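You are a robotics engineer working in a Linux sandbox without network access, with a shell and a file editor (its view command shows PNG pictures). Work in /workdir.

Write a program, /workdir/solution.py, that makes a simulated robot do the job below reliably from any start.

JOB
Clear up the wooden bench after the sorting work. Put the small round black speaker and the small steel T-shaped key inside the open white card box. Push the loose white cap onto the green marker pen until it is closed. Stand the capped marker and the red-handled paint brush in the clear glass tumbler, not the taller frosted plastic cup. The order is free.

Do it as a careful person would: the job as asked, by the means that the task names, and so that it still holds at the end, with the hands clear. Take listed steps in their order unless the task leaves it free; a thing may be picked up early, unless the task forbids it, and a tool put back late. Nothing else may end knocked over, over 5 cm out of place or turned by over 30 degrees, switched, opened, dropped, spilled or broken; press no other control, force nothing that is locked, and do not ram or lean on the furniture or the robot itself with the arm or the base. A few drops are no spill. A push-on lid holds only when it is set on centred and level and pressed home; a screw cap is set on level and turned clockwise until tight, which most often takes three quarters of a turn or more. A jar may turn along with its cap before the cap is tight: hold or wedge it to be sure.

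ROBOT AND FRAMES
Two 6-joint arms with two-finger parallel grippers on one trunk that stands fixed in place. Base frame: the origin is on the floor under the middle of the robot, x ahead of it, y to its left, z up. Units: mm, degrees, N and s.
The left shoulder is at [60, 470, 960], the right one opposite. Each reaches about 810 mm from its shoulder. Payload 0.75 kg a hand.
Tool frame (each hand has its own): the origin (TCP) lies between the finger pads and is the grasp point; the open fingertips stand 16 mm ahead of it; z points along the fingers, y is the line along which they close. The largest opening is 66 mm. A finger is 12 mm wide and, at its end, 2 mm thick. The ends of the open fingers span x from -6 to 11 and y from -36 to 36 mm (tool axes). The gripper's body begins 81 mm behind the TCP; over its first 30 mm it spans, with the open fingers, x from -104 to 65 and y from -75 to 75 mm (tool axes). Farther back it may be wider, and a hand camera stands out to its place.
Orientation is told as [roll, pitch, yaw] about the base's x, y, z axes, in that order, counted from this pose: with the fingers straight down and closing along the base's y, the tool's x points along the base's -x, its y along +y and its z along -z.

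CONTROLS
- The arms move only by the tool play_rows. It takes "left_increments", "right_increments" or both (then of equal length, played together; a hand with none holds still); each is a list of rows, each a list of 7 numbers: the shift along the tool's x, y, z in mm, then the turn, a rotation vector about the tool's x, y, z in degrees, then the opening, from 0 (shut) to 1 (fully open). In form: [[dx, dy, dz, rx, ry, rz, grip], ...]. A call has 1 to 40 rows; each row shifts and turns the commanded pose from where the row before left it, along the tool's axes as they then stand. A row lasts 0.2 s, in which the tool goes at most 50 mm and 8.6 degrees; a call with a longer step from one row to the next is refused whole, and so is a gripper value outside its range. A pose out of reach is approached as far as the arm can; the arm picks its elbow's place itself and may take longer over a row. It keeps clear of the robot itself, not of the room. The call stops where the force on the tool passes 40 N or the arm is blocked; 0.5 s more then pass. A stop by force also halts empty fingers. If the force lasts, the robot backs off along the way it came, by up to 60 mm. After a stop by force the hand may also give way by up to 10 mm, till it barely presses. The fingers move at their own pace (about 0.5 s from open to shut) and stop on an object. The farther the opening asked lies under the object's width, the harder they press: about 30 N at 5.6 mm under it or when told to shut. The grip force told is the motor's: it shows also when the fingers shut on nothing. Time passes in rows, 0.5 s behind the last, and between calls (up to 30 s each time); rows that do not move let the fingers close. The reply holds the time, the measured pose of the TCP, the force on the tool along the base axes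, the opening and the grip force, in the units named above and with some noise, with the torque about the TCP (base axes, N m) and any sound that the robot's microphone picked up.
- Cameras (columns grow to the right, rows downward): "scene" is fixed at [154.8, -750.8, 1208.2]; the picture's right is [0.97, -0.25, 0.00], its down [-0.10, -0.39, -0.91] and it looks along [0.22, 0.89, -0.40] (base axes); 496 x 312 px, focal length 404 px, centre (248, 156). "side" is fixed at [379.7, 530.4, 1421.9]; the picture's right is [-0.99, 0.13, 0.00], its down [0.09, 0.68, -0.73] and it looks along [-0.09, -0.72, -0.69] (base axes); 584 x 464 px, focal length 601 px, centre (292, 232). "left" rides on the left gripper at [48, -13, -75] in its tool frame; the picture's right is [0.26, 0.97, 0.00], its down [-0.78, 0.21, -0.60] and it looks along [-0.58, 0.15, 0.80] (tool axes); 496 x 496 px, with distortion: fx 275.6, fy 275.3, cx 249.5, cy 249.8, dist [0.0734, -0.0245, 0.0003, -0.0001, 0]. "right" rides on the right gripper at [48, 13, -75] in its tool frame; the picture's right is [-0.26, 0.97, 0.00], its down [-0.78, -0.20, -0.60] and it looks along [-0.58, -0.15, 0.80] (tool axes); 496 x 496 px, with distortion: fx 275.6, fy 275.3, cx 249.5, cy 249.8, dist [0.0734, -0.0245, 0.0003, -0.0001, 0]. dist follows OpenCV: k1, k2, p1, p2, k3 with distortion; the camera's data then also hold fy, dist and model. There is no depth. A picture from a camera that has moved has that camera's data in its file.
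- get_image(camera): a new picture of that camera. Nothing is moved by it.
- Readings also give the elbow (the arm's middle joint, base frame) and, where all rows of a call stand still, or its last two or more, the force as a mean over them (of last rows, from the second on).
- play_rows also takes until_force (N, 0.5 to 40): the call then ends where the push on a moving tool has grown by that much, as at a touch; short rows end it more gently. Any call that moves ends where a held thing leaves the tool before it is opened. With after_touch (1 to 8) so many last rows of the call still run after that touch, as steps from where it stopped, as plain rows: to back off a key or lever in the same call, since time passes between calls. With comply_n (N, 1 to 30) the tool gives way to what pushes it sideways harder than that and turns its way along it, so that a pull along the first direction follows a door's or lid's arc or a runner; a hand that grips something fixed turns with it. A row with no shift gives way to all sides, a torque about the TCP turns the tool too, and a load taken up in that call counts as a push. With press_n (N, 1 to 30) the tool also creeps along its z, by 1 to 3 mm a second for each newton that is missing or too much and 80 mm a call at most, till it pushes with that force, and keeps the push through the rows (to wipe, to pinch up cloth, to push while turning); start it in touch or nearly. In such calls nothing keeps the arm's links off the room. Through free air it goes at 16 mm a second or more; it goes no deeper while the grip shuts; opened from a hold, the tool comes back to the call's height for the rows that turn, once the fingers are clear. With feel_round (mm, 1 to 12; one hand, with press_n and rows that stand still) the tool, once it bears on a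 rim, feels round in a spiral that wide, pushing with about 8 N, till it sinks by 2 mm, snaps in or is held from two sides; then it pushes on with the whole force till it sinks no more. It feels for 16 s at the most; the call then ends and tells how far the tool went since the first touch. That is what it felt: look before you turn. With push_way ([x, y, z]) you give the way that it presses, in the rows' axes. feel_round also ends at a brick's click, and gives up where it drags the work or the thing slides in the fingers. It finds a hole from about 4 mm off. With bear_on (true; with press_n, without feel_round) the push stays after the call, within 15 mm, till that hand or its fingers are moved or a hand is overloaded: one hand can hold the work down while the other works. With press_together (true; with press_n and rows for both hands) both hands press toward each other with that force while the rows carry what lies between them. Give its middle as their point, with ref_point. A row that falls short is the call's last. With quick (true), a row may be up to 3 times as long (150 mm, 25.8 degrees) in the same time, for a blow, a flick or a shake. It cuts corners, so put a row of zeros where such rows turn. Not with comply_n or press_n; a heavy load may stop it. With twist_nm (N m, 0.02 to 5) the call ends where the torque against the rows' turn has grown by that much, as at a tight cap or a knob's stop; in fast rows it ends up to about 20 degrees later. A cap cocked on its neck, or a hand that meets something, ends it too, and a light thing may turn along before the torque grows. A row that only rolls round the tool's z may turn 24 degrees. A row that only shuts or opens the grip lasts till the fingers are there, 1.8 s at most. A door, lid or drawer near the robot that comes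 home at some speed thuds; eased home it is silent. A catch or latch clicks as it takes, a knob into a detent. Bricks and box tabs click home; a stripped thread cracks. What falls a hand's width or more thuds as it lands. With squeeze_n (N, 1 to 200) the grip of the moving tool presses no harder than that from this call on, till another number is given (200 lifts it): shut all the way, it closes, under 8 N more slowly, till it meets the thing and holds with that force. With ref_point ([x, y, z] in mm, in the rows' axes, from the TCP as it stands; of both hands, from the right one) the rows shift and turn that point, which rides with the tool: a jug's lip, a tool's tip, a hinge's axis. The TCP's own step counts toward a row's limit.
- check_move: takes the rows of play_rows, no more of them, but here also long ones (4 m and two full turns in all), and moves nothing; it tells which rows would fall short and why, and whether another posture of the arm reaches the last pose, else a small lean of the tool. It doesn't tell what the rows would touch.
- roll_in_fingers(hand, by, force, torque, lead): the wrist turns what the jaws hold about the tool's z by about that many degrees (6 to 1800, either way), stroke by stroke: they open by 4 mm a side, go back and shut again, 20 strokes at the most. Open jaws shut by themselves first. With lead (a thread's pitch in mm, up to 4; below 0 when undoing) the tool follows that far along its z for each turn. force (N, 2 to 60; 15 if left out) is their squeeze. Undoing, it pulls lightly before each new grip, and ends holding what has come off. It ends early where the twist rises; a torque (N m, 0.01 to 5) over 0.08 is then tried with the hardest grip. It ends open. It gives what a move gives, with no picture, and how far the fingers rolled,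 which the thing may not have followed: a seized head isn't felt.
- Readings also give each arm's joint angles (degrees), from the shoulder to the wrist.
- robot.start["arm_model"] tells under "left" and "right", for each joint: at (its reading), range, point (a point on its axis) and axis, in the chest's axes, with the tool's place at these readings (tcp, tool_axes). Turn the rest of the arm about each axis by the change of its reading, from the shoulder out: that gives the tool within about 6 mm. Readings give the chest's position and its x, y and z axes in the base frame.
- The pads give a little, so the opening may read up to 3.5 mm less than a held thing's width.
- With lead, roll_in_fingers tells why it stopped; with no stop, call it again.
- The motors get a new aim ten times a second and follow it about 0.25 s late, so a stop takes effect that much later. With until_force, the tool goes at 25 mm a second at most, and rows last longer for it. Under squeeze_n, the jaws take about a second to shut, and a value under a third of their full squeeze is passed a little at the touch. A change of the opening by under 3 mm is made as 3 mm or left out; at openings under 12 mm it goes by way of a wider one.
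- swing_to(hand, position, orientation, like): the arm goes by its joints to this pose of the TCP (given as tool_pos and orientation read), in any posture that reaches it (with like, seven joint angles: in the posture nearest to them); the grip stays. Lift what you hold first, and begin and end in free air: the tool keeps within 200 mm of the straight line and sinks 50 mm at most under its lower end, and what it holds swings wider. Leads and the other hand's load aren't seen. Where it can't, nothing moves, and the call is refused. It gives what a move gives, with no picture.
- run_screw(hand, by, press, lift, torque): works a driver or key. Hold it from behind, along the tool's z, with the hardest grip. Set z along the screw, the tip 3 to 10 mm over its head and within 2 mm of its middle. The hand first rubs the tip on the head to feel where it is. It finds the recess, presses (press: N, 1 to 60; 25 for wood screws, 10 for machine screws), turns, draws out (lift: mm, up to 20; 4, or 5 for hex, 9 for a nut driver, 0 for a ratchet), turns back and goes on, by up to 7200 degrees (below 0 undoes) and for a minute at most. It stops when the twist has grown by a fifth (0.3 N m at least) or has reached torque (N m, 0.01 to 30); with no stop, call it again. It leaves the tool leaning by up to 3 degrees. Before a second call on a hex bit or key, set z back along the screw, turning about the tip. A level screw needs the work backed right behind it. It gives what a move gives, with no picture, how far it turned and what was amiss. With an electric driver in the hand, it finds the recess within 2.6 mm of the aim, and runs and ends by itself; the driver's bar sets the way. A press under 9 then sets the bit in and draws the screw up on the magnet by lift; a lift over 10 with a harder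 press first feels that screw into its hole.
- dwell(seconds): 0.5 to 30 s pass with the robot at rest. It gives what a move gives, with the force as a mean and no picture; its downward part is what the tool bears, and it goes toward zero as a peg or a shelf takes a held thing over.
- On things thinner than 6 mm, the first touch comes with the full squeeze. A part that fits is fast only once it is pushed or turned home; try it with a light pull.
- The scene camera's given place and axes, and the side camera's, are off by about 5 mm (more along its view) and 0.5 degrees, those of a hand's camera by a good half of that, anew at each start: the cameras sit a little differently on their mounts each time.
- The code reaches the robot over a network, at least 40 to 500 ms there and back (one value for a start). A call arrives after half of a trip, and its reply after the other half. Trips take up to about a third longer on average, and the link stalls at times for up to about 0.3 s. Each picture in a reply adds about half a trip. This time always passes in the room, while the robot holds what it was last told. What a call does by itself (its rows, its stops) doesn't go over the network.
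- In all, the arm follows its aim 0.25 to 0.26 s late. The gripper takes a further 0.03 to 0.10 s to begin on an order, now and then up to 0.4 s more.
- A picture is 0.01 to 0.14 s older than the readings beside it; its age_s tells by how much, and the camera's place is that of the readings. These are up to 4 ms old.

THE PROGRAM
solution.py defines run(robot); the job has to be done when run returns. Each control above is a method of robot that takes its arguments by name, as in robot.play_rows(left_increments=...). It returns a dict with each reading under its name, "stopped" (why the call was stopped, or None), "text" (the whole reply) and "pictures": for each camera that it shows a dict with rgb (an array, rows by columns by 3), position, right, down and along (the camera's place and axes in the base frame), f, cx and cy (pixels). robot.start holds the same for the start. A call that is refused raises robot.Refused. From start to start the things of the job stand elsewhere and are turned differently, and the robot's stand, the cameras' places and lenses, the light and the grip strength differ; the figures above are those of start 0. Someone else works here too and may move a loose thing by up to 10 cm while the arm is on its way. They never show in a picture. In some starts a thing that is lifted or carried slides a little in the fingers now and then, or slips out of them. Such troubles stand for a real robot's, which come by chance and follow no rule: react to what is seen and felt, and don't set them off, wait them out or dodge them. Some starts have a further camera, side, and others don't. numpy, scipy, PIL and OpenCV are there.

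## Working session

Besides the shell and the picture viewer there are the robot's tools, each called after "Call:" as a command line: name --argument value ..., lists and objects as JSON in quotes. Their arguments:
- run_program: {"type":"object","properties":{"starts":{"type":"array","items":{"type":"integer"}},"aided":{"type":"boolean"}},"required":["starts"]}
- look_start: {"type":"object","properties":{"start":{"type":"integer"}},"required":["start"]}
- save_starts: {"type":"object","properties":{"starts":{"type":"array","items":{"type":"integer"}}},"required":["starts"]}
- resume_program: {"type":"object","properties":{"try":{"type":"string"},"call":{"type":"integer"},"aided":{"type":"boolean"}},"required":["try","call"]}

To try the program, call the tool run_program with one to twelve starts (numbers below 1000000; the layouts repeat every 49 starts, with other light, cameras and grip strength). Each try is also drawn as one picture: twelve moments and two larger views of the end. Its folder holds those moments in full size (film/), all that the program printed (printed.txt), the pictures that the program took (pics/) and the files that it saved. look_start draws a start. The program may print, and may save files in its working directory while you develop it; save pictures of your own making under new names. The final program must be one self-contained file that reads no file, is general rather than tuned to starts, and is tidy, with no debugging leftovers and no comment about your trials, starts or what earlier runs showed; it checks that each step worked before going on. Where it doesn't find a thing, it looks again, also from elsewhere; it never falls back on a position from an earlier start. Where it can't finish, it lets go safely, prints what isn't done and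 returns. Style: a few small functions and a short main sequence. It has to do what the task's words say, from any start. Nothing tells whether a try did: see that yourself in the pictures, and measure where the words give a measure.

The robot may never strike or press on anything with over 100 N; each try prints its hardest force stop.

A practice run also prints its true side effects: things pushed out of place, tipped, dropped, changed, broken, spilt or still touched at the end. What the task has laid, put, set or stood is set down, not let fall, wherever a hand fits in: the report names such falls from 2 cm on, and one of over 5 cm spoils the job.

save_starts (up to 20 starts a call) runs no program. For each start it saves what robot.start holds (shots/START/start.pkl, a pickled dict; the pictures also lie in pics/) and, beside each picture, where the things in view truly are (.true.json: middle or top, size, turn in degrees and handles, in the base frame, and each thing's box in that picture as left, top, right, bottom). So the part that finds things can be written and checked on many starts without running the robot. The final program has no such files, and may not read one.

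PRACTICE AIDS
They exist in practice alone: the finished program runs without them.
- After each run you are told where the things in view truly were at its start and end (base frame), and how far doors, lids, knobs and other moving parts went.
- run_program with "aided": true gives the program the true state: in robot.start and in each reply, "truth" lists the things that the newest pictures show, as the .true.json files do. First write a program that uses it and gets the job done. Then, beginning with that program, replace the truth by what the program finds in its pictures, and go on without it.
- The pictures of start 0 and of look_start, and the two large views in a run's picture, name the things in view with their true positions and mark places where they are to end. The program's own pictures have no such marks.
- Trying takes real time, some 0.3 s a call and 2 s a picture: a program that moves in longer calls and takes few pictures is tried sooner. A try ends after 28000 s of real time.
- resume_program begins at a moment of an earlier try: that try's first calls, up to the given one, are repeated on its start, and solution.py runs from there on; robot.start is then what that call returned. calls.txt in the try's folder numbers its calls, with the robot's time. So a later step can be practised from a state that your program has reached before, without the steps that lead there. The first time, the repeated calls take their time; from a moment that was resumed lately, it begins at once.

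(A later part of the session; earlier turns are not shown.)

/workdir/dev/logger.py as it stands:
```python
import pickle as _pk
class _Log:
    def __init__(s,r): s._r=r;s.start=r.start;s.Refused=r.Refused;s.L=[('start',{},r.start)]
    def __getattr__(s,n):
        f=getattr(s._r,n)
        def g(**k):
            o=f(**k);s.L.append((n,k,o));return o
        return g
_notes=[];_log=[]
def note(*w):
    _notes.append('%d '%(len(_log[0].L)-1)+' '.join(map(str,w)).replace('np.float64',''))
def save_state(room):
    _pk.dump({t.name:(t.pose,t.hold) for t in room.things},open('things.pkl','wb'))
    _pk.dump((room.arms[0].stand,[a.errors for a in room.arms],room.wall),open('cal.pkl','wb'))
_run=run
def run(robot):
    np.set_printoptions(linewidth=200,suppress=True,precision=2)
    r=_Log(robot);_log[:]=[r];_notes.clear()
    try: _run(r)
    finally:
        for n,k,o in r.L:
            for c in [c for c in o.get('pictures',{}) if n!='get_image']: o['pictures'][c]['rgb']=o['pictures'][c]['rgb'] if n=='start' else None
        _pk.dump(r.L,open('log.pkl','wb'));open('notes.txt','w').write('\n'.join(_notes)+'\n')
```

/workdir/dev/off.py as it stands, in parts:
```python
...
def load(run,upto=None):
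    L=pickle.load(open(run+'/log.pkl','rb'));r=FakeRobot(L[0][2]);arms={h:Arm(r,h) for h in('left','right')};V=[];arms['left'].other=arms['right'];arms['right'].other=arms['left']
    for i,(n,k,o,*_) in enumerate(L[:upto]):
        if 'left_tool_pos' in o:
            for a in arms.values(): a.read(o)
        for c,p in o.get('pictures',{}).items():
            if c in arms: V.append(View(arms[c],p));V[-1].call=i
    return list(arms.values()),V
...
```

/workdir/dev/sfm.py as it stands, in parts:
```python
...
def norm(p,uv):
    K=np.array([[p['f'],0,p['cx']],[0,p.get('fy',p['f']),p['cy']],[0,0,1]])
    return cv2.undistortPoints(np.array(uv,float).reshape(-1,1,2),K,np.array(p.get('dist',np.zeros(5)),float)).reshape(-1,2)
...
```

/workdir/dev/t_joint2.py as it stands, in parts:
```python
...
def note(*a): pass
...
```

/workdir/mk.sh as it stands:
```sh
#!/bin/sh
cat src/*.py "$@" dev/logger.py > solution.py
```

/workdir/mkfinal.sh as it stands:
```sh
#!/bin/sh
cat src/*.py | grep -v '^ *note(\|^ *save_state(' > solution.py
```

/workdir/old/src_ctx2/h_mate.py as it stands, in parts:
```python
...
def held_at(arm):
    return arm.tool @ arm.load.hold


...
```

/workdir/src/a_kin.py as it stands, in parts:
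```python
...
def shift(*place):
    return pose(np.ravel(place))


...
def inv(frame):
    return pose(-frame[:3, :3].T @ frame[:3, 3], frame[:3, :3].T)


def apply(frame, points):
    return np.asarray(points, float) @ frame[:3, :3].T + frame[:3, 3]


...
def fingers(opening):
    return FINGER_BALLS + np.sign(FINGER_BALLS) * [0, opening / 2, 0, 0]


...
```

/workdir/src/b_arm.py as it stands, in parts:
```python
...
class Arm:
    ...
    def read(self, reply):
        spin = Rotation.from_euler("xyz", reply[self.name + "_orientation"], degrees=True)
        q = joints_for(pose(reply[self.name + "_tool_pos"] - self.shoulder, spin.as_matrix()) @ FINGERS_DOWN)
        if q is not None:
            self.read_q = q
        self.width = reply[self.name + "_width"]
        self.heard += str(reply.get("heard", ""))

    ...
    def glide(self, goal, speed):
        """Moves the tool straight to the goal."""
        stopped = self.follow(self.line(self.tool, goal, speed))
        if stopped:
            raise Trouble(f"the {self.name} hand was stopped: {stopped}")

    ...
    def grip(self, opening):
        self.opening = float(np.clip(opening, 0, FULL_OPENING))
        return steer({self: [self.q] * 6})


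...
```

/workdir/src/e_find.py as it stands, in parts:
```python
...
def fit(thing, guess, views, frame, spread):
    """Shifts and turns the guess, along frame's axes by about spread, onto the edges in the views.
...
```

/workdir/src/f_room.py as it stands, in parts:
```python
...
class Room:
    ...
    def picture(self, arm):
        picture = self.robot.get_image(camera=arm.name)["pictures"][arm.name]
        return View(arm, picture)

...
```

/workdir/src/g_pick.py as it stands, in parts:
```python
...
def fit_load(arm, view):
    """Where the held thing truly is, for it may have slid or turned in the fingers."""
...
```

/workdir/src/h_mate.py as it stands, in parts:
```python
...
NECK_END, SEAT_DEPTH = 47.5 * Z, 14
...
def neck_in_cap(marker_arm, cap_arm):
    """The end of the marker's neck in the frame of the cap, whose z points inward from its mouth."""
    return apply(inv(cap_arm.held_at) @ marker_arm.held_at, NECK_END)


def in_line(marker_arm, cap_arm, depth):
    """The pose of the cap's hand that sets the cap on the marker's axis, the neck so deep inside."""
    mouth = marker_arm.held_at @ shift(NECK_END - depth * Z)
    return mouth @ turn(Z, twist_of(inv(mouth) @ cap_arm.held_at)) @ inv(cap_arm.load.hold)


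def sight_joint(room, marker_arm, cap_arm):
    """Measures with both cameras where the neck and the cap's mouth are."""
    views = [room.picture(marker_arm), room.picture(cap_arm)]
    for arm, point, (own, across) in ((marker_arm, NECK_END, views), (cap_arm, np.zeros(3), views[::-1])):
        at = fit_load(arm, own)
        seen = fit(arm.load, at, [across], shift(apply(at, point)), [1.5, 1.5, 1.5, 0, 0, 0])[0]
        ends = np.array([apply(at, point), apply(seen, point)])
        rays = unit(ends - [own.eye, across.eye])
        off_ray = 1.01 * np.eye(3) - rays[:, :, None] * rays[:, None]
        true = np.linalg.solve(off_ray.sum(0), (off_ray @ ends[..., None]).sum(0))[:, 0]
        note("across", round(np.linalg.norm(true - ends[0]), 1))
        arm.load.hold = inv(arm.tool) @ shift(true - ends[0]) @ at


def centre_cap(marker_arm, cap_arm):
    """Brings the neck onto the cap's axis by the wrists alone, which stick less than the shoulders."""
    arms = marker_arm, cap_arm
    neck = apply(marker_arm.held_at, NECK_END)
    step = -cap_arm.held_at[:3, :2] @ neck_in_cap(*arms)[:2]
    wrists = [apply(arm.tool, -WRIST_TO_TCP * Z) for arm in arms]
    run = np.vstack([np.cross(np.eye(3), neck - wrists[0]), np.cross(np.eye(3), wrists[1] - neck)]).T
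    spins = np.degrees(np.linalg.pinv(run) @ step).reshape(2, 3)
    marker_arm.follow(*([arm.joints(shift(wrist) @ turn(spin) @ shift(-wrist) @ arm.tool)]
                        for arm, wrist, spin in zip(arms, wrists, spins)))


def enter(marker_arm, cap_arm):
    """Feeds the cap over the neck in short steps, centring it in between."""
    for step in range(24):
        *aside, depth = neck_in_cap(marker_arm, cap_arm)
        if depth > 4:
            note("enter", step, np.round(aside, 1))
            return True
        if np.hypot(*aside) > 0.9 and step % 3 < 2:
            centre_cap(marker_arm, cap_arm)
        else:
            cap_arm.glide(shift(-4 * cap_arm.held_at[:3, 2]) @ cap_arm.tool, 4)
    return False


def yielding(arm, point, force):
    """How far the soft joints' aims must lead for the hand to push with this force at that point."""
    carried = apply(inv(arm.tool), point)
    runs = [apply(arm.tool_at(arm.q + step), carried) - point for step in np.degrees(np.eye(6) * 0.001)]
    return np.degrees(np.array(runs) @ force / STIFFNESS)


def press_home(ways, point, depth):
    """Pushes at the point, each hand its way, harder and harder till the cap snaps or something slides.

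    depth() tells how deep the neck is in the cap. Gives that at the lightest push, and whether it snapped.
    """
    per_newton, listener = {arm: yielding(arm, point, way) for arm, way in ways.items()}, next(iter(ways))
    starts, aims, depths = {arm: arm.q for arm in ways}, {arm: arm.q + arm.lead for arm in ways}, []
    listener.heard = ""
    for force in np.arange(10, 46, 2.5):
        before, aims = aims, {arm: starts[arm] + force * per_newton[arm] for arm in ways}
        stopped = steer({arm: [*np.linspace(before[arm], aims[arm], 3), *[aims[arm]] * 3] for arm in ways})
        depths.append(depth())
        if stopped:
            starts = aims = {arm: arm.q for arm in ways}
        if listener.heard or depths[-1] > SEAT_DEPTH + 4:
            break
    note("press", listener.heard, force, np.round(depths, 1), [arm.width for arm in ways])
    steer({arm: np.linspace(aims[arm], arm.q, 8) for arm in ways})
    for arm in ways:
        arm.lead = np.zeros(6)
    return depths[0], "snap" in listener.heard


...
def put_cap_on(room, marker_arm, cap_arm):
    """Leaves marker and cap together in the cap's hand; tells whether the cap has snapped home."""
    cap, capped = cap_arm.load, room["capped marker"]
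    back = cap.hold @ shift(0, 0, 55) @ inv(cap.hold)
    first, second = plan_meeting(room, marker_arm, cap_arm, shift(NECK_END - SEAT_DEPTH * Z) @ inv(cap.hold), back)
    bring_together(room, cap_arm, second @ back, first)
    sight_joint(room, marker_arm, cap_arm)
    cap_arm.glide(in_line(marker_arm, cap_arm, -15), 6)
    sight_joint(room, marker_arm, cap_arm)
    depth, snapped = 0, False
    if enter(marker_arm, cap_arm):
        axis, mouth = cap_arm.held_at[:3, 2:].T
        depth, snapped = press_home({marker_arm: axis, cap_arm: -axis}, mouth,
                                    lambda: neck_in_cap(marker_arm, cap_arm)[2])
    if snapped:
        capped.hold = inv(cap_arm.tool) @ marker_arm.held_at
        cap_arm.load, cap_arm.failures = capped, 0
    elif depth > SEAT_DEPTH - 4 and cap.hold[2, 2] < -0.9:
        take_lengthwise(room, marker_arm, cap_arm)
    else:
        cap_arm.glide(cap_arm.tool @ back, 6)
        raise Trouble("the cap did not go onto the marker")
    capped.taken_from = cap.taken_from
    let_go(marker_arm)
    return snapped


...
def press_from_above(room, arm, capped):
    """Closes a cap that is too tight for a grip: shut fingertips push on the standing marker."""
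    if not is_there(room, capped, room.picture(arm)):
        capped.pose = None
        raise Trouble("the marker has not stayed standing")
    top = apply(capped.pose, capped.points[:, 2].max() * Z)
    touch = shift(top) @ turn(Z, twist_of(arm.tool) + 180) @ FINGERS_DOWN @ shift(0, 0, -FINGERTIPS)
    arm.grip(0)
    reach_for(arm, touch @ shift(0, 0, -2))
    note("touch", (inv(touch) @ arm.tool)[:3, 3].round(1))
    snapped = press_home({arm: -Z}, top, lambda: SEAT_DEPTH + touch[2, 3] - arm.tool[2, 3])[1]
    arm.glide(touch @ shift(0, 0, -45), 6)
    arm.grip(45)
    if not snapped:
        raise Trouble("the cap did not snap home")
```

```bash
cd /workdir; export OMP_NUM_THREADS=1; python3 - <<'E'
import pickle,glob,numpy as np
o=[]
for run in sorted(glob.glob('runs/019*')+glob.glob('runs/02[0-6]*')):
    N=[l.split() for l in open(run+'/notes.txt')];L=pickle.load(open(run+'/log.pkl','rb'))
    for l in N:
        if l[1]=='enter':
            i=int(l[0]);n=0
            while L[i][0]=='play_rows': n+=len(L[i][1])==1;i-=1
            o.append(n)
print(np.bincount(o))
E
python3 - <<'E'
def sub(f,a,b):
    f='src/'+f+'.py';s=open(f).read(); assert s.count(a)==1,(f,a,s.count(a)); open(f,'w').write(s.replace(a,b))
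s=open('src/h_mate.py').read()
a,b=s.index('def sight_joint'),s.index('def centre_cap')
s=s[:a]+'''def sight_joint(room, marker_arm, cap_arm, refit):
    """Measures where the neck's end and the cap's mouth are; with refit, also how both lie in the fingers.

    The marker's camera gives the line of sight to each, the cap's camera the distance along it.
    """
    views = {arm: room.picture(arm) for arm in (marker_arm, cap_arm)}
    for arm, point in ((marker_arm, NECK_END), (cap_arm, np.zeros(3))):
        at = fit_load(arm, views[arm]) if refit else arm.held_at
        across = fit(arm.load, at, [views[arm.other]], shift(apply(at, point)), [1.5, 1.5, 1.5, 0, 0, 0])[0]
        first, second = (apply(at if each is arm else across, point) for each in views)
        rays = np.array([first - views[marker_arm].eye, second - views[cap_arm].eye])
        true = first + rays[0] * np.linalg.lstsq(rays.T, second - first, rcond=None)[0][0]
        note("across", round(np.linalg.norm(true - apply(at, point)), 1))
        arm.load.hold = inv(arm.tool) @ shift(true - apply(at, point)) @ at


'''+s[b:]
a,b=s.index('def enter'),s.index('def yielding')
s=s[:a]+'''def enter(marker_arm, cap_arm):
    """Feeds the cap over the neck in short steps, centring it in between; tells whether it went on."""
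    for step in range(9):
        for _ in range(2):
            if np.hypot(*neck_in_cap(marker_arm, cap_arm)[:2]) > 0.9:
                centre_cap(marker_arm, cap_arm)
        cap_arm.glide(shift(-4 * cap_arm.held_at[:3, 2]) @ cap_arm.tool, 4)
        if neck_in_cap(marker_arm, cap_arm)[2] > 4:
            note("enter", step + 1, neck_in_cap(marker_arm, cap_arm).round(1))
            return True
    return False


'''+s[b:]
open('src/h_mate.py','w').write(s)
sub('h_mate','''    sight_joint(room, marker_arm, cap_arm)
    cap_arm.glide(in_line(marker_arm, cap_arm, -15), 6)
    sight_joint(room, marker_arm, cap_arm)
''','''    sight_joint(room, marker_arm, cap_arm, refit=True)
    cap_arm.glide(in_line(marker_arm, cap_arm, -15), 6)
    sight_joint(room, marker_arm, cap_arm, refit=False)
''')
sub('h_mate','elif depth > SEAT_DEPTH - 4 and','elif SEAT_DEPTH - 4 < depth < SEAT_DEPTH + 1 and')
E
sed -n '/^def put_cap_on/,/^def stand_on/p' src/h_mate.py
```

```text
[ 0  0  0  0  2 15 23  6  3  0  1  1  0  0  1]
def put_cap_on(room, marker_arm, cap_arm):
    """Leaves marker and cap together in the cap's hand; tells whether the cap has snapped home."""
    cap, capped = cap_arm.load, room["capped marker"]
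    back = cap.hold @ shift(0, 0, 55) @ inv(cap.hold)
    first, second = plan_meeting(room, marker_arm, cap_arm, shift(NECK_END - SEAT_DEPTH * Z) @ inv(cap.hold), back)
    bring_together(room, cap_arm, second @ back, first)
    sight_joint(room, marker_arm, cap_arm, refit=True)
    cap_arm.glide(in_line(marker_arm, cap_arm, -15), 6)
    sight_joint(room, marker_arm, cap_arm, refit=False)
    depth, snapped = 0, False
    if enter(marker_arm, cap_arm):
        axis, mouth = cap_arm.held_at[:3, 2:].T
        depth, snapped = press_home({marker_arm: axis, cap_arm: -axis}, mouth,
                                    lambda: neck_in_cap(marker_arm, cap_arm)[2])
    if snapped:
        capped.hold = inv(cap_arm.tool) @ marker_arm.held_at
        cap_arm.load, cap_arm.failures = capped, 0
    elif SEAT_DEPTH - 4 < depth < SEAT_DEPTH + 1 and cap.hold[2, 2] < -0.9:
        take_lengthwise(room, marker_arm, cap_arm)
    else:
        cap_arm.glide(cap_arm.tool @ back, 6)
        raise Trouble("the cap did not go onto the marker")
    capped.taken_from = cap.taken_from
    let_go(marker_arm)
    return snapped


def stand_on_tail(room, arm):
```

```bash
cd /workdir; export OMP_NUM_THREADS=1; python3 - <<'E'
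def sub(f,a,b):
    f='src/'+f+'.py';s=open(f).read(); assert s.count(a)==1,(f,a,s.count(a)); open(f,'w').write(s.replace(a,b))
sub('h_mate','    listener.heard = ""\n','')
sub('h_mate','if listener.heard or depths','if "snap" in listener.heard or depths')
sub('h_mate','np.arange(10, 46, 2.5)','np.arange(10, 36, 2.5)')
sub('h_mate','    depth, snapped = 0, False\n','    depth, snapped, marker_arm.heard = 0, False, ""\n')
sub('h_mate','    arm.grip(0)\n    reach_for','    arm.heard = ""\n    arm.grip(0)\n    reach_for')
E
./mkfinal.sh; python3 dev/unused.py; ./mk.sh
```

```text
once ['__getitem__']
undefined set()
enter {'step'}
[(22, 'identify'), (24, 'fit'), (24, 'outline'), (25, 'put_cap_on'), (27, 'route'), (28, 'adjust')]
```

Call:
run_program --starts '[145,147,148,149,150,151,152,153,154,155]'

```text
start 145: the program ran to its end; ended at 580 s after 206 calls; force stops 0; side effects: none; picture: runs/027_start145/film.png
truly, at the start (base frame, mm): small black speaker middle [423.0, -176.0, 742.0], turned -100.0 degrees; small steel t key middle [424.0, -97.0, 738.0], turned -43.0 degrees; green marker middle [345.0, -75.0, 743.0], turned 0.0 degrees; glass tumbler middle [500.0, 80.0, 780.0], turned -90.0 degrees; narrow red paint brush middle [401.0, 117.0, 741.0], turned -86.0 degrees; marker cap middle [345.0, 52.0, 752.0], turned -90.0 degrees; pale grey light switch middle [427.0, -352.0, 740.0], turned -73.0 degrees; black webbing strap middle [416.0, -388.0, 743.0], its own corners [[414.0, -516.0, 735.0], [406.0, -355.0, 747.0], [387.0, -332.0, 741.0], [384.0, -509.0, 735.0]], 88% lying open; white card insert middle [552.0, -75.0, 763.0], turned 117.0 degrees; frosted plastic cup middle [588.0, 60.0, 797.0], turned -90.0 degrees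; black trim bar middle [570.0, -220.0, 741.0], turned 0.0 degrees; black three-way socket wrench middle [515.0, 235.0, 742.0], turned -90.0 degrees; red perfume bottle middle [571.0, -321.0, 749.0], turned 35.0 degrees
truly, at the end (base frame, mm): small black speaker middle [559.0, -61.0, 748.0], turned -49.0 degrees; small steel t key middle [573.0, -80.0, 742.0], turned -63.0 degrees; green marker middle [483.0, 96.0, 800.0], turned 150.0 degrees; glass tumbler middle [500.0, 80.0, 780.0], turned -90.0 degrees; narrow red paint brush middle [523.0, 75.0, 818.0], turned -7.0 degrees; black webbing strap middle [416.0, -388.0, 743.0], its own corners [[414.0, -516.0, 735.0], [406.0, -355.0, 747.0], [387.0, -332.0, 741.0], [384.0, -509.0, 735.0]], 88% lying open; pale grey light switch middle [427.0, -352.0, 740.0], turned -73.0 degrees; marker cap middle [484.0, 97.0, 853.0], turned -145.0 degrees; black three-way socket wrench middle [515.0, 235.0, 742.0], turned -90.0 degrees; black power adapter middle [451.0, -589.0, 749.0], turned 176.0 degrees; big led bulb middle [520.0, -533.0, 765.0], turned -76.0 degrees; blue bottle opener middle [545.0, -393.0, 736.0], turned -150.0 degrees; red perfume bottle middle [571.0, -321.0, 749.0], turned 35.0 degrees; blue plastic clip middle [473.0, -631.0, 744.0], turned -178.0 degrees
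truly, parts that move: perfume bottle sprayer slides from 0 (shut) to 2 (open) mm: -0 at the start, -0 to -0 on the way, -0 at the end

start 147: the program ran to its end; ended at 608 s after 198 calls; force stops 0; side effects: none; picture: runs/027_start147/film.png
truly, at the start (base frame, mm): small black speaker middle [431.0, -87.0, 742.0], turned -75.0 degrees; white card insert top [531.0, -96.0, 736.0], turned -9.0 degrees; small steel t key middle [389.0, -242.0, 738.0], turned -24.0 degrees; green marker middle [345.0, -75.0, 743.0], turned 0.0 degrees; glass tumbler middle [500.0, 80.0, 780.0], turned -90.0 degrees; narrow red paint brush middle [417.0, 62.0, 741.0], turned -85.0 degrees; marker cap middle [345.0, 52.0, 752.0], turned -90.0 degrees; frosted plastic cup middle [588.0, 60.0, 797.0], turned -90.0 degrees; black three-way socket wrench middle [515.0, 235.0, 742.0], turned -90.0 degrees; white card insert middle [531.0, -96.0, 763.0], turned -9.0 degrees; pale grey light switch middle [427.0, -352.0, 740.0], turned -73.0 degrees
truly, at the end (base frame, mm): small black speaker middle [528.0, -88.0, 748.0], turned 12.0 degrees; small steel t key middle [515.0, -96.0, 742.0], turned 79.0 degrees; green marker middle [486.0, 101.0, 801.0], turned -154.0 degrees; glass tumbler middle [500.0, 80.0, 780.0], turned -90.0 degrees; narrow red paint brush middle [502.0, 61.0, 825.0], turned -86.0 degrees; black webbing strap middle [416.0, -388.0, 743.0], its own corners [[414.0, -515.0, 735.0], [406.0, -355.0, 747.0], [387.0, -332.0, 741.0], [384.0, -508.0, 735.0]], 88% lying open; pale grey light switch middle [427.0, -352.0, 740.0], turned -73.0 degrees; marker cap middle [483.0, 100.0, 853.0], turned -172.0 degrees; black power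 adapter middle [451.0, -589.0, 749.0], turned 176.0 degrees; black three-way socket wrench middle [515.0, 235.0, 742.0], turned -90.0 degrees; big led bulb middle [520.0, -533.0, 765.0], turned -76.0 degrees; blue bottle opener middle [546.0, -393.0, 736.0], turned -150.0 degrees; red perfume bottle middle [571.0, -321.0, 749.0], turned 35.0 degrees; blue plastic clip middle [474.0, -631.0, 744.0], turned -178.0 degrees
truly, parts that move: perfume bottle sprayer slides from 0 (shut) to 2 (open) mm: -0 at the start, -0 to -0 on the way, -0 at the end

start 148: the program ran to its end; ended at 594 s after 202 calls; force stops 0; side effects: none; picture: runs/027_start148/film.png
truly, at the start (base frame, mm): small black speaker middle [503.0, -99.0, 742.0], turned 157.0 degrees; white card insert top [523.0, 15.0, 736.0], turned 176.0 degrees; small steel t key middle [425.0, -173.0, 738.0], turned 55.0 degrees; green marker middle [345.0, -25.0, 743.0], turned 0.0 degrees; glass tumbler middle [500.0, 130.0, 780.0], turned -90.0 degrees; narrow red paint brush middle [383.0, 275.0, 741.0], turned -97.0 degrees; marker cap middle [345.0, 102.0, 752.0], turned -90.0 degrees; black three-way socket wrench middle [515.0, 285.0, 742.0], turned -90.0 degrees; frosted plastic cup middle [588.0, 110.0, 797.0], turned -90.0 degrees; pale grey light switch middle [427.0, -302.0, 740.0], turned -73.0 degrees; white card insert middle [523.0, 15.0, 763.0], turned 176.0 degrees; black webbing strap middle [416.0, -338.0, 743.0], its own corners [[414.0, -465.0, 735.0], [406.0, -305.0, 747.0], [387.0, -282.0, 741.0], [384.0, -458.0, 735.0]], 88% lying open; black trim bar middle [570.0, -170.0, 741.0], turned 0.0 degrees; red perfume bottle middle [571.0, -271.0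, 749.0], turned 35.0 degrees; perfume bottle sprayer middle [612.0, -242.0, 749.0], slid to -0.0 (shut 0.0, open 2.0); blue bottle opener middle [546.0, -343.0, 736.0], turned -150.0 degrees
truly, at the end (base frame, mm): small black speaker middle [556.0, 20.0, 752.0], turned 133.0 degrees; white card insert top [523.0, 15.0, 736.0], turned 176.0 degrees; small steel t key middle [514.0, 32.0, 742.0], turned -12.0 degrees; green marker middle [498.0, 150.0, 800.0], turned 136.0 degrees; glass tumbler middle [500.0, 130.0, 780.0], turned -90.0 degrees; narrow red paint brush middle [481.0, 121.0, 818.0], turned -160.0 degrees; black webbing strap middle [416.0, -338.0, 743.0], its own corners [[414.0, -465.0, 735.0], [406.0, -305.0, 747.0], [387.0, -282.0, 741.0], [384.0, -458.0, 735.0]], 88% lying open; marker cap middle [498.0, 149.0, 853.0], turned 78.0 degrees; pale grey light switch middle [427.0, -302.0, 740.0], turned -73.0 degrees; black power adapter middle [451.0, -539.0, 749.0], turned 176.0 degrees; black three-way socket wrench middle [515.0, 285.0, 742.0], turned -90.0 degrees; big led bulb middle [520.0, -483.0, 765.0], turned -76.0 degrees; blue plastic clip middle [474.0, -581.0, 744.0], turned -178.0 degrees; blue bottle opener middle [546.0, -343.0, 736.0], turned -150.0 degrees; round yellow sticker middle [468.0, -644.0, 762.0], its own corners [[455.0, -635.0, 762.0], [459.0, -657.0, 762.0], [485.0, -652.0, 762.0], [481.0, -630.0, 762.0]], 100% lying open; red perfume bottle middle [571.0, -271.0, 749.0], turned 35.0 degrees
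truly, parts that move: perfume bottle sprayer slides from 0 (shut) to 2 (open) mm: -0 at the start, -0 to -0 on the way, -0 at the end

start 149: the program ran to its end; ended at 596 s after 203 calls; force stops 0; side effects: none; picture: runs/027_start149/film.png
truly, at the start (base frame, mm): small black speaker middle [425.0, -202.0, 742.0], turned -122.0 degrees; white card insert top [612.0, -65.0, 736.0], turned 30.0 degrees; small steel t key middle [476.0, -84.0, 738.0], turned -178.0 degrees; green marker middle [395.0, -25.0, 743.0], turned 0.0 degrees; glass tumbler middle [550.0, 130.0, 780.0], turned -90.0 degrees; narrow red paint brush middle [475.0, 169.0, 741.0], turned 110.0 degrees; pale grey light switch middle [477.0, -302.0, 740.0], turned -73.0 degrees; black webbing strap middle [466.0, -338.0, 743.0], its own corners [[464.0, -466.0, 735.0], [456.0, -305.0, 747.0], [437.0, -282.0, 741.0], [434.0, -459.0, 735.0]], 88% lying open; marker cap middle [395.0, 102.0, 752.0], turned -90.0 degrees; red perfume bottle middle [621.0, -271.0, 749.0], turned 35.0 degrees; black trim bar middle [620.0, -170.0, 741.0], turned 0.0 degrees; white card insert middle [612.0, -65.0, 763.0], turned 30.0 degrees; blue bottle opener middle [595.0, -343.0, 736.0], turned -150.0 degrees; perfume bottle sprayer middle [662.0, -242.0, 749.0], slid to -0.0 (shut 0.0, open 2.0); big led bulb middle [570.0, -483.0, 765.0], turned -76.0 degrees
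truly, at the end (base frame, mm): small black speaker middle [631.0, -54.0, 746.0], turned 26.0 degrees; small steel t key middle [593.0, -79.0, 742.0], turned 33.0 degrees; green marker middle [530.0, 136.0, 800.0], turned 69.0 degrees; glass tumbler middle [550.0, 130.0, 780.0], turned -90.0 degrees; narrow red paint brush middle [570.0, 135.0, 818.0], turned 27.0 degrees; black webbing strap middle [466.0, -338.0, 743.0], its own corners [[464.0, -466.0, 735.0], [456.0, -305.0, 747.0], [437.0, -282.0, 741.0], [434.0, -459.0, 735.0]], 88% lying open; pale grey light switch middle [477.0, -302.0, 740.0], turned -73.0 degrees; marker cap middle [529.0, 136.0, 853.0], turned -39.0 degrees; black power adapter middle [501.0, -539.0, 749.0], turned 176.0 degrees; black three-way socket wrench middle [565.0, 285.0, 742.0], turned -90.0 degrees; big led bulb middle [570.0, -483.0, 765.0], turned -76.0 degrees; blue plastic clip middle [523.0, -581.0, 744.0], turned -178.0 degrees
truly, parts that move: perfume bottle sprayer slides from 0 (shut) to 2 (open) mm: -0 at the start, -0 to -0 on the way, -0 at the end

start 150: the program ran to its end; ended at 590 s after 199 calls; force stops 0; side effects: none; picture: runs/027_start150/film.png
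truly, at the start (base frame, mm): small black speaker middle [435.0, -130.0, 742.0], turned 64.0 degrees; small steel t key middle [412.0, -51.0, 738.0], turned -120.0 degrees; green marker middle [345.0, -25.0, 743.0], turned 0.0 degrees; glass tumbler middle [500.0, 130.0, 780.0], turned -90.0 degrees; narrow red paint brush middle [397.0, 92.0, 741.0], turned -90.0 degrees; marker cap middle [345.0, 102.0, 752.0], turned -90.0 degrees; frosted plastic cup middle [588.0, 110.0, 797.0], turned -90.0 degrees; black three-way socket wrench middle [515.0, 285.0, 742.0], turned -90.0 degrees; white card insert middle [582.0, -36.0, 763.0], turned -100.0 degrees; pale grey light switch middle [427.0, -302.0, 740.0], turned -73.0 degrees; black webbing strap middle [416.0, -338.0, 743.0], its own corners [[414.0, -466.0, 735.0], [406.0, -305.0, 747.0], [387.0, -282.0, 741.0], [384.0, -459.0, 735.0]], 88% lying open; black trim bar middle [570.0, -170.0, 741.0], turned 0.0 degrees
truly, at the end (base frame, mm): small black speaker middle [600.0, -6.0, 750.0], turned 144.0 degrees; small steel t key middle [596.0, -44.0, 742.0], turned 85.0 degrees; green marker middle [509.0, 154.0, 801.0], turned 83.0 degrees; glass tumbler middle [500.0, 130.0, 780.0], turned -90.0 degrees; narrow red paint brush middle [508.0, 109.0, 818.0], turned -66.0 degrees; black webbing strap middle [416.0, -338.0, 743.0], its own corners [[414.0, -466.0, 735.0], [406.0, -305.0, 747.0], [387.0, -282.0, 741.0], [384.0, -459.0, 735.0]], 88% lying open; pale grey light switch middle [427.0, -302.0, 740.0], turned -73.0 degrees; marker cap middle [512.0, 155.0, 853.0], turned 103.0 degrees; black power adapter middle [451.0, -539.0, 749.0], turned 176.0 degrees; black three-way socket wrench middle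 [515.0, 285.0, 742.0], turned -90.0 degrees; big led bulb middle [520.0, -483.0, 765.0], turned -76.0 degrees; blue plastic clip middle [473.0, -581.0, 744.0], turned -178.0 degrees; blue bottle opener middle [545.0, -343.0, 736.0], turned -150.0 degrees; red perfume bottle middle [571.0, -271.0, 749.0], turned 35.0 degrees; round yellow sticker middle [468.0, -644.0, 762.0], its own corners [[455.0, -635.0, 762.0], [459.0, -657.0, 762.0], [485.0, -652.0, 762.0], [480.0, -630.0, 762.0]], 100% lying open; white power adapter middle [468.0, -643.0, 748.0], turned -79.0 degrees
truly, parts that move: perfume bottle sprayer slides from 0 (shut) to 2 (open) mm: -0 at the start, -0 to -0 on the way, -0 at the end

start 151: the program ran to its end; ended at 598 s after 209 calls; force stops 1, the hardest at 40 N; side effects: none; picture: runs/027_start151/film.png
truly, at the start (base frame, mm): small black speaker middle [427.0, -86.0, 742.0], turned 57.0 degrees; white card insert top [526.0, 23.0, 736.0], turned -150.0 degrees; small steel t key middle [516.0, -75.0, 738.0], turned -12.0 degrees; green marker middle [395.0, 25.0, 743.0], turned 0.0 degrees; glass tumbler middle [550.0, 180.0, 780.0], turned -90.0 degrees; narrow red paint brush middle [453.0, 293.0, 741.0], turned -84.0 degrees; marker cap middle [395.0, 152.0, 752.0], turned -90.0 degrees; black three-way socket wrench middle [565.0, 335.0, 742.0], turned -90.0 degrees; frosted plastic cup middle [638.0, 160.0, 797.0], turned -90.0 degrees; white card insert middle [526.0, 23.0, 763.0], turned -150.0 degrees; pale grey light switch middle [477.0, -252.0, 740.0], turned -73.0 degrees; black webbing strap middle [466.0, -288.0, 743.0], its own corners [[464.0, -415.0, 735.0], [456.0, -255.0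, 747.0], [437.0, -232.0, 741.0], [434.0, -408.0, 735.0]], 88% lying open
truly, at the end (base frame, mm): small black speaker middle [532.0, 24.0, 751.0], turned 47.0 degrees; white card insert top [526.0, 23.0, 736.0], turned -151.0 degrees; small steel t key middle [518.0, 23.0, 742.0], turned 15.0 degrees; green marker middle [530.0, 193.0, 801.0], turned 123.0 degrees; glass tumbler middle [550.0, 180.0, 780.0], turned -90.0 degrees; narrow red paint brush middle [560.0, 159.0, 819.0], turned -74.0 degrees; marker cap middle [527.0, 189.0, 853.0], turned 89.0 degrees; black webbing strap middle [466.0, -288.0, 743.0], its own corners [[464.0, -415.0, 735.0], [456.0, -255.0, 747.0], [437.0, -232.0, 741.0], [434.0, -408.0, 735.0]], 88% lying open; black power adapter middle [501.0, -489.0, 749.0], turned 176.0 degrees; pale grey light switch middle [477.0, -252.0, 740.0], turned -73.0 degrees; blue plastic clip middle [524.0, -531.0, 744.0], turned -178.0 degrees; black three-way socket wrench middle [565.0, 335.0, 742.0], turned -90.0 degrees; big led bulb middle [570.0, -433.0, 765.0], turned -76.0 degrees; round yellow sticker middle [518.0, -594.0, 762.0], its own corners [[505.0, -585.0, 762.0], [509.0, -607.0, 762.0], [535.0, -602.0, 762.0], [531.0, -580.0, 762.0]], 100% lying open; white power adapter middle [518.0, -593.0, 748.0], turned -79.0 degrees
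truly, parts that move: perfume bottle sprayer slides from 0 (shut) to 2 (open) mm: -0 at the start, -0 to -0 on the way, -0 at the end
Trouble: the left arm was stopped on its way: stopped in row 5 (left hand): the force on the tool passed its limit at 40 N (the readings are from after the stop); the commanded pose is now the measured one
Trouble: the brush did not go into the tumbler

start 152: the program ran to its end; ended at 607 s after 193 calls; force stops 0; side effects: none; picture: runs/027_start152/film.png
truly, at the start (base frame, mm): small black speaker middle [366.0, -185.0, 742.0], turned 52.0 degrees; white card insert top [504.0, -86.0, 736.0], turned 115.0 degrees; small steel t key middle [395.0, -251.0, 738.0], turned 18.0 degrees; green marker middle [345.0, -75.0, 743.0], turned 0.0 degrees; glass tumbler middle [500.0, 80.0, 780.0], turned -90.0 degrees; narrow red paint brush middle [409.0, 105.0, 741.0], turned 97.0 degrees; marker cap middle [345.0, 52.0, 752.0], turned -90.0 degrees; frosted plastic cup middle [588.0, 60.0, 797.0], turned -90.0 degrees; black three-way socket wrench middle [515.0, 235.0, 742.0], turned -90.0 degrees; white card insert middle [504.0, -86.0, 763.0], turned 115.0 degrees
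truly, at the end (base frame, mm): small black speaker middle [512.0, -97.0, 749.0], turned 98.0 degrees; white card insert top [504.0, -86.0, 736.0], turned 115.0 degrees; small steel t key middle [512.0, -83.0, 742.0], turned 113.0 degrees; green marker middle [480.0, 93.0, 800.0], turned -95.0 degrees; glass tumbler middle [500.0, 80.0, 780.0], turned -90.0 degrees; narrow red paint brush middle [508.0, 59.0, 818.0], turned -74.0 degrees; black webbing strap middle [416.0, -388.0, 743.0], its own corners [[414.0, -515.0, 735.0], [406.0, -355.0, 747.0], [387.0, -332.0, 741.0], [384.0, -508.0, 735.0]], 88% lying open; pale grey light switch middle [427.0, -352.0, 740.0], turned -73.0 degrees; marker cap middle [480.0, 94.0, 853.0], turned -43.0 degrees; black power adapter middle [451.0, -589.0, 749.0], turned 176.0 degrees; black three-way socket wrench middle [515.0, 235.0, 742.0], turned -90.0 degrees; big led bulb middle [520.0, -533.0, 765.0], turned -76.0 degrees; blue bottle opener middle [546.0, -393.0, 736.0], turned -150.0 degrees; red perfume bottle middle [571.0, -321.0, 749.0], turned 35.0 degrees; blue plastic clip middle [474.0, -631.0, 744.0], turned -178.0 degrees
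truly, parts that move: perfume bottle sprayer slides from 0 (shut) to 2 (open) mm: -0 at the start, -0 to -0 on the way, -0 at the end

start 153: the program ran to its end; ended at 691 s after 229 calls; force stops 0; side effects: none; picture: runs/027_start153/film.png
truly, at the start (base frame, mm): small black speaker middle [401.0, -54.0, 742.0], turned 48.0 degrees; white card insert top [593.0, -70.0, 736.0], turned 73.0 degrees; small steel t key middle [387.0, -188.0, 738.0], turned -103.0 degrees; green marker middle [345.0, -25.0, 743.0], turned 0.0 degrees; glass tumbler middle [500.0, 130.0, 780.0], turned -90.0 degrees; narrow red paint brush middle [410.0, 208.0, 741.0], turned -91.0 degrees; marker cap middle [345.0, 102.0, 752.0], turned -90.0 degrees; frosted plastic cup middle [588.0, 110.0, 797.0], turned -90.0 degrees; pale grey light switch middle [427.0, -302.0, 740.0], turned -73.0 degrees; black three-way socket wrench middle [515.0, 285.0, 742.0], turned -90.0 degrees; black webbing strap middle [416.0, -338.0, 743.0], its own corners [[414.0, -466.0, 735.0], [406.0, -305.0, 747.0], [387.0, -282.0, 741.0], [384.0, -459.0, 735.0]], 88% lying open; black trim bar middle [570.0, -170.0, 741.0], turned 0.0 degrees; red perfume bottle middle [571.0, -271.0, 749.0], turned 35.0 degrees; white card insert middle [593.0, -70.0, 763.0], turned 73.0 degrees; blue bottle opener middle [545.0, -343.0, 736.0], turned -150.0 degrees; perfume bottle sprayer middle [612.0, -242.0, 749.0], slid to -0.0 (shut 0.0, open 2.0)
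truly, at the end (base frame, mm): small black speaker middle [617.0, -48.0, 750.0], turned 84.0 degrees; white card insert top [593.0, -71.0, 736.0], turned 73.0 degrees; small steel t key middle [595.0, -88.0, 742.0], turned 86.0 degrees; green marker middle [502.0, 120.0, 796.0], turned -112.0 degrees; glass tumbler middle [500.0, 130.0, 780.0], turned -90.0 degrees; narrow red paint brush middle [527.0, 138.0, 823.0], turned 22.0 degrees; black webbing strap middle [416.0, -338.0, 743.0], its own corners [[414.0, -466.0, 735.0], [406.0, -305.0, 747.0], [387.0, -282.0, 741.0], [384.0, -459.0, 735.0]], 88% lying open; pale grey light switch middle [427.0, -302.0, 740.0], turned -73.0 degrees; black power adapter middle [451.0, -539.0, 749.0], turned 176.0 degrees; black three-way socket wrench middle [515.0, 285.0, 742.0], turned -90.0 degrees; big led bulb middle [520.0, -483.0, 765.0], turned -76.0 degrees; blue plastic clip middle [473.0, -581.0, 744.0], turned -178.0 degrees; blue bottle opener middle [545.0, -343.0, 736.0], turned -150.0 degrees; marker cap middle [527.0, 107.0, 840.0], turned 58.0 degrees; red perfume bottle middle [571.0, -271.0, 749.0], turned 35.0 degrees; round yellow sticker middle [468.0, -644.0, 762.0], its own corners [[455.0, -635.0, 762.0], [459.0, -657.0, 762.0], [485.0, -652.0, 762.0], [480.0, -630.0, 762.0]], 100% lying open
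truly, parts that move: perfume bottle sprayer slides from 0 (shut) to 2 (open) mm: -0 at the start, -0 to -0 on the way, -0 at the end
Trouble: the fingers missed the key
Trouble: the key was not where it had been seen
Trouble: the brush did not go into the tumbler

start 154: the program ran to its end; ended at 683 s after 256 calls; force stops 9, the hardest at 40 N; side effects: none; picture: runs/027_start154/film.png
truly, at the start (base frame, mm): small black speaker middle [386.0, -196.0, 742.0], turned 47.0 degrees; white card insert top [567.0, -98.0, 736.0], turned 8.0 degrees; small steel t key middle [455.0, -44.0, 738.0], turned 151.0 degrees; green marker middle [345.0, -25.0, 743.0], turned 0.0 degrees; glass tumbler middle [500.0, 130.0, 780.0], turned -90.0 degrees; narrow red paint brush middle [409.0, 128.0, 741.0], turned 103.0 degrees; marker cap middle [345.0, 102.0, 752.0], turned -90.0 degrees; pale grey light switch middle [427.0, -302.0, 740.0], turned -73.0 degrees; black webbing strap middle [416.0, -338.0, 743.0], its own corners [[414.0, -466.0, 735.0], [406.0, -305.0, 747.0], [387.0, -282.0, 741.0], [384.0, -459.0, 735.0]], 88% lying open; white card insert middle [567.0, -98.0, 763.0], turned 8.0 degrees; black trim bar middle [570.0, -170.0, 741.0], turned 0.0 degrees; frosted plastic cup middle [588.0, 110.0, 797.0], turned -90.0 degrees; red perfume bottle middle [571.0, -271.0, 749.0], turned 35.0 degrees; perfume bottle sprayer middle [612.0, -242.0, 749.0], slid to -0.0 (shut 0.0, open 2.0); blue bottle opener middle [545.0, -343.0, 736.0], turned -150.0 degrees; black three-way socket wrench middle [515.0, 285.0, 742.0], turned -90.0 degrees
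truly, at the end (base frame, mm): small black speaker middle [601.0, -85.0, 752.0], turned -160.0 degrees; white card insert top [567.0, -98.0, 736.0], turned 8.0 degrees; small steel t key middle [556.0, -91.0, 742.0], turned 4.0 degrees; green marker middle [486.0, 142.0, 800.0], turned 77.0 degrees; glass tumbler middle [500.0, 130.0, 780.0], turned -90.0 degrees; narrow red paint brush middle [518.0, 144.0, 818.0], turned 40.0 degrees; black webbing strap middle [416.0, -338.0, 743.0], its own corners [[414.0, -466.0, 735.0], [406.0, -305.0, 747.0], [387.0, -282.0, 741.0], [384.0, -459.0, 735.0]], 88% lying open; pale grey light switch middle [427.0, -302.0, 740.0], turned -73.0 degrees; marker cap middle [485.0, 142.0, 853.0], turned -18.0 degrees; black power adapter middle [451.0, -539.0, 749.0], turned 176.0 degrees; big led bulb middle [520.0, -483.0, 765.0], turned -76.0 degrees; black three-way socket wrench middle [515.0, 285.0, 742.0], turned -90.0 degrees; blue plastic clip middle [473.0, -581.0, 744.0], turned -178.0 degrees; blue bottle opener middle [545.0, -343.0, 736.0], turned -150.0 degrees; red perfume bottle middle [571.0, -271.0, 749.0], turned 35.0 degrees; round yellow sticker middle [468.0, -644.0, 762.0], its own corners [[455.0, -635.0, 762.0], [459.0, -657.0, 762.0], [485.0, -652.0, 762.0], [480.0, -630.0, 762.0]], 100% lying open
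truly, parts that move: perfume bottle sprayer slides from 0 (shut) to 2 (open) mm: -0 at the start, -0 to -0 on the way, -0 at the end
Trouble: the right arm was stopped on its way: stopped in row 7 (right hand): the force on the tool passed its limit at 40 N (the readings are from after the stop); the commanded pose is now the measured one
Trouble: the right arm was stopped on its way: stopped in row 8 (right hand): the force on the tool passed its limit at 40 N (the readings are from after the stop); the commanded pose is now the measured one
Trouble: the right arm was stopped on its way: stopped in row 5 (right hand): the force on the tool passed its limit at 40 N (the readings are from after the stop); the commanded pose is now the measured one
Trouble: the right arm was stopped on its way: stopped in row 15 (right hand): the force on the tool passed its limit at 40 N (the readings are from after the stop); the commanded pose is now the measured one
Trouble: the right arm was stopped on its way: stopped in row 8 (right hand): the force on the tool passed its limit at 40 N (the readings are from after the stop); the commanded pose is now the measured one
Trouble: the right arm was stopped on its way: stopped in row 4 (right hand): the force on the tool passed its limit at 40 N (the readings are from after the stop); the commanded pose is now the measured one
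Trouble: the right arm was stopped on its way: stopped in row 14 (right hand): the force on the tool passed its limit at 40 N (the readings are from after the stop); the commanded pose is now the measured one

start 155: the program ran to its end; ended at 634 s after 246 calls; force stops 0; side effects: none; picture: runs/027_start155/film.png
truly, at the start (base frame, mm): small black speaker middle [435.0, -37.0, 742.0], turned -133.0 degrees; white card insert top [553.0, -44.0, 736.0], turned -106.0 degrees; small steel t key middle [399.0, -154.0, 738.0], turned 113.0 degrees; green marker middle [345.0, -25.0, 743.0], turned 0.0 degrees; glass tumbler middle [500.0, 130.0, 780.0], turned -90.0 degrees; narrow red paint brush middle [394.0, 255.0, 741.0], turned 102.0 degrees; marker cap middle [345.0, 102.0, 752.0], turned -90.0 degrees; pale grey light switch middle [427.0, -302.0, 740.0], turned -73.0 degrees; black webbing strap middle [416.0, -338.0, 743.0], its own corners [[414.0, -465.0, 735.0], [406.0, -305.0, 747.0], [387.0, -282.0, 741.0], [384.0, -458.0, 735.0]], 88% lying open; white card insert middle [553.0, -44.0, 763.0], turned -106.0 degrees; frosted plastic cup middle [588.0, 110.0, 797.0], turned -90.0 degrees; black three-way socket wrench middle [515.0, 285.0, 742.0], turned -90.0 degrees; black trim bar middle [570.0, -170.0, 741.0], turned 0.0 degrees; red perfume bottle middle [571.0, -271.0, 749.0], turned 35.0 degrees; perfume bottle sprayer middle [612.0, -242.0, 749.0], slid to -0.0 (shut 0.0, open 2.0); blue bottle opener middle [546.0, -343.0, 736.0], turned -150.0 degrees
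truly, at the end (base frame, mm): small black speaker middle [574.0, -10.0, 752.0], turned -131.0 degrees; white card insert top [553.0, -43.0, 736.0], turned -106.0 degrees; small steel t key middle [557.0, -52.0, 742.0], turned 85.0 degrees; green marker middle [489.0, 147.0, 799.0], turned -153.0 degrees; glass tumbler middle [500.0, 130.0, 780.0], turned -90.0 degrees; narrow red paint brush middle [481.0, 120.0, 818.0], turned -155.0 degrees; black webbing strap middle [416.0, -338.0, 743.0], its own corners [[414.0, -465.0, 735.0], [406.0, -305.0, 747.0], [387.0, -282.0, 741.0], [384.0, -458.0, 735.0]], 88% lying open; pale grey light switch middle [427.0, -302.0, 740.0], turned -73.0 degrees; marker cap middle [468.0, 142.0, 847.0], turned 144.0 degrees; black power adapter middle [451.0, -539.0, 749.0], turned 176.0 degrees; big led bulb middle [520.0, -483.0, 765.0], turned -76.0 degrees; black three-way socket wrench middle [515.0, 285.0, 742.0], turned -90.0 degrees; blue plastic clip middle [474.0, -581.0, 744.0], turned -178.0 degrees; blue bottle opener middle [546.0, -343.0, 736.0], turned -150.0 degrees; red perfume bottle middle [571.0, -271.0, 749.0], turned 35.0 degrees; round yellow sticker middle [468.0, -644.0, 762.0], its own corners [[455.0, -635.0, 762.0], [459.0, -657.0, 762.0], [485.0, -652.0, 762.0], [481.0, -630.0, 762.0]], 100% lying open
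truly, parts that move: perfume bottle sprayer slides from 0 (shut) to 2 (open) mm: -0 at the start, -0 to -0 on the way, -0 at the end
Trouble: the brush is not to be seen
```

```bash
cd /workdir; ls; ls runs | tail -15; wc -l src/*; cat n.sh mk.sh mkfinal.sh
```

```text
dev
grid.py
mk.sh
mkfinal.sh
mont.py
n.sh
old
pics
runs
shots
solution.py
src
start0
sub.py
tab.py
v
026_start142
026_start143
026_start144
026_start145
026_start146
027_start145
027_start147
027_start148
027_start149
027_start150
027_start151
027_start152
027_start153
027_start154
027_start155
  140 src/a_kin.py
  168 src/b_arm.py
  182 src/c_view.py
  106 src/d_things.py
  191 src/e_find.py
  200 src/f_room.py
  362 src/g_pick.py
  220 src/h_mate.py
  113 src/z_main.py
 1682 total
#!/bin/sh
# n.sh run_start [pattern]
r=runs/$(echo $1 | sed 's/_/_start/'); grep -v 'take the\|put the\| id [a-z]* \[\]' $r/notes.txt | grep "${2:-.}" | sed 's/  */ /g; s/\[ /[/g; s/\. / /g; s/\.\]/]/g' | cut -c1-170 | awk '{if($1==p){$1="";printf "%s;",$0}else{printf " |%s;",$0;p=$1}}'; echo
#!/bin/sh
cat src/*.py "$@" dev/logger.py > solution.py
#!/bin/sh
cat src/*.py | grep -v '^ *note(\|^ *save_state(' > solution.py
```

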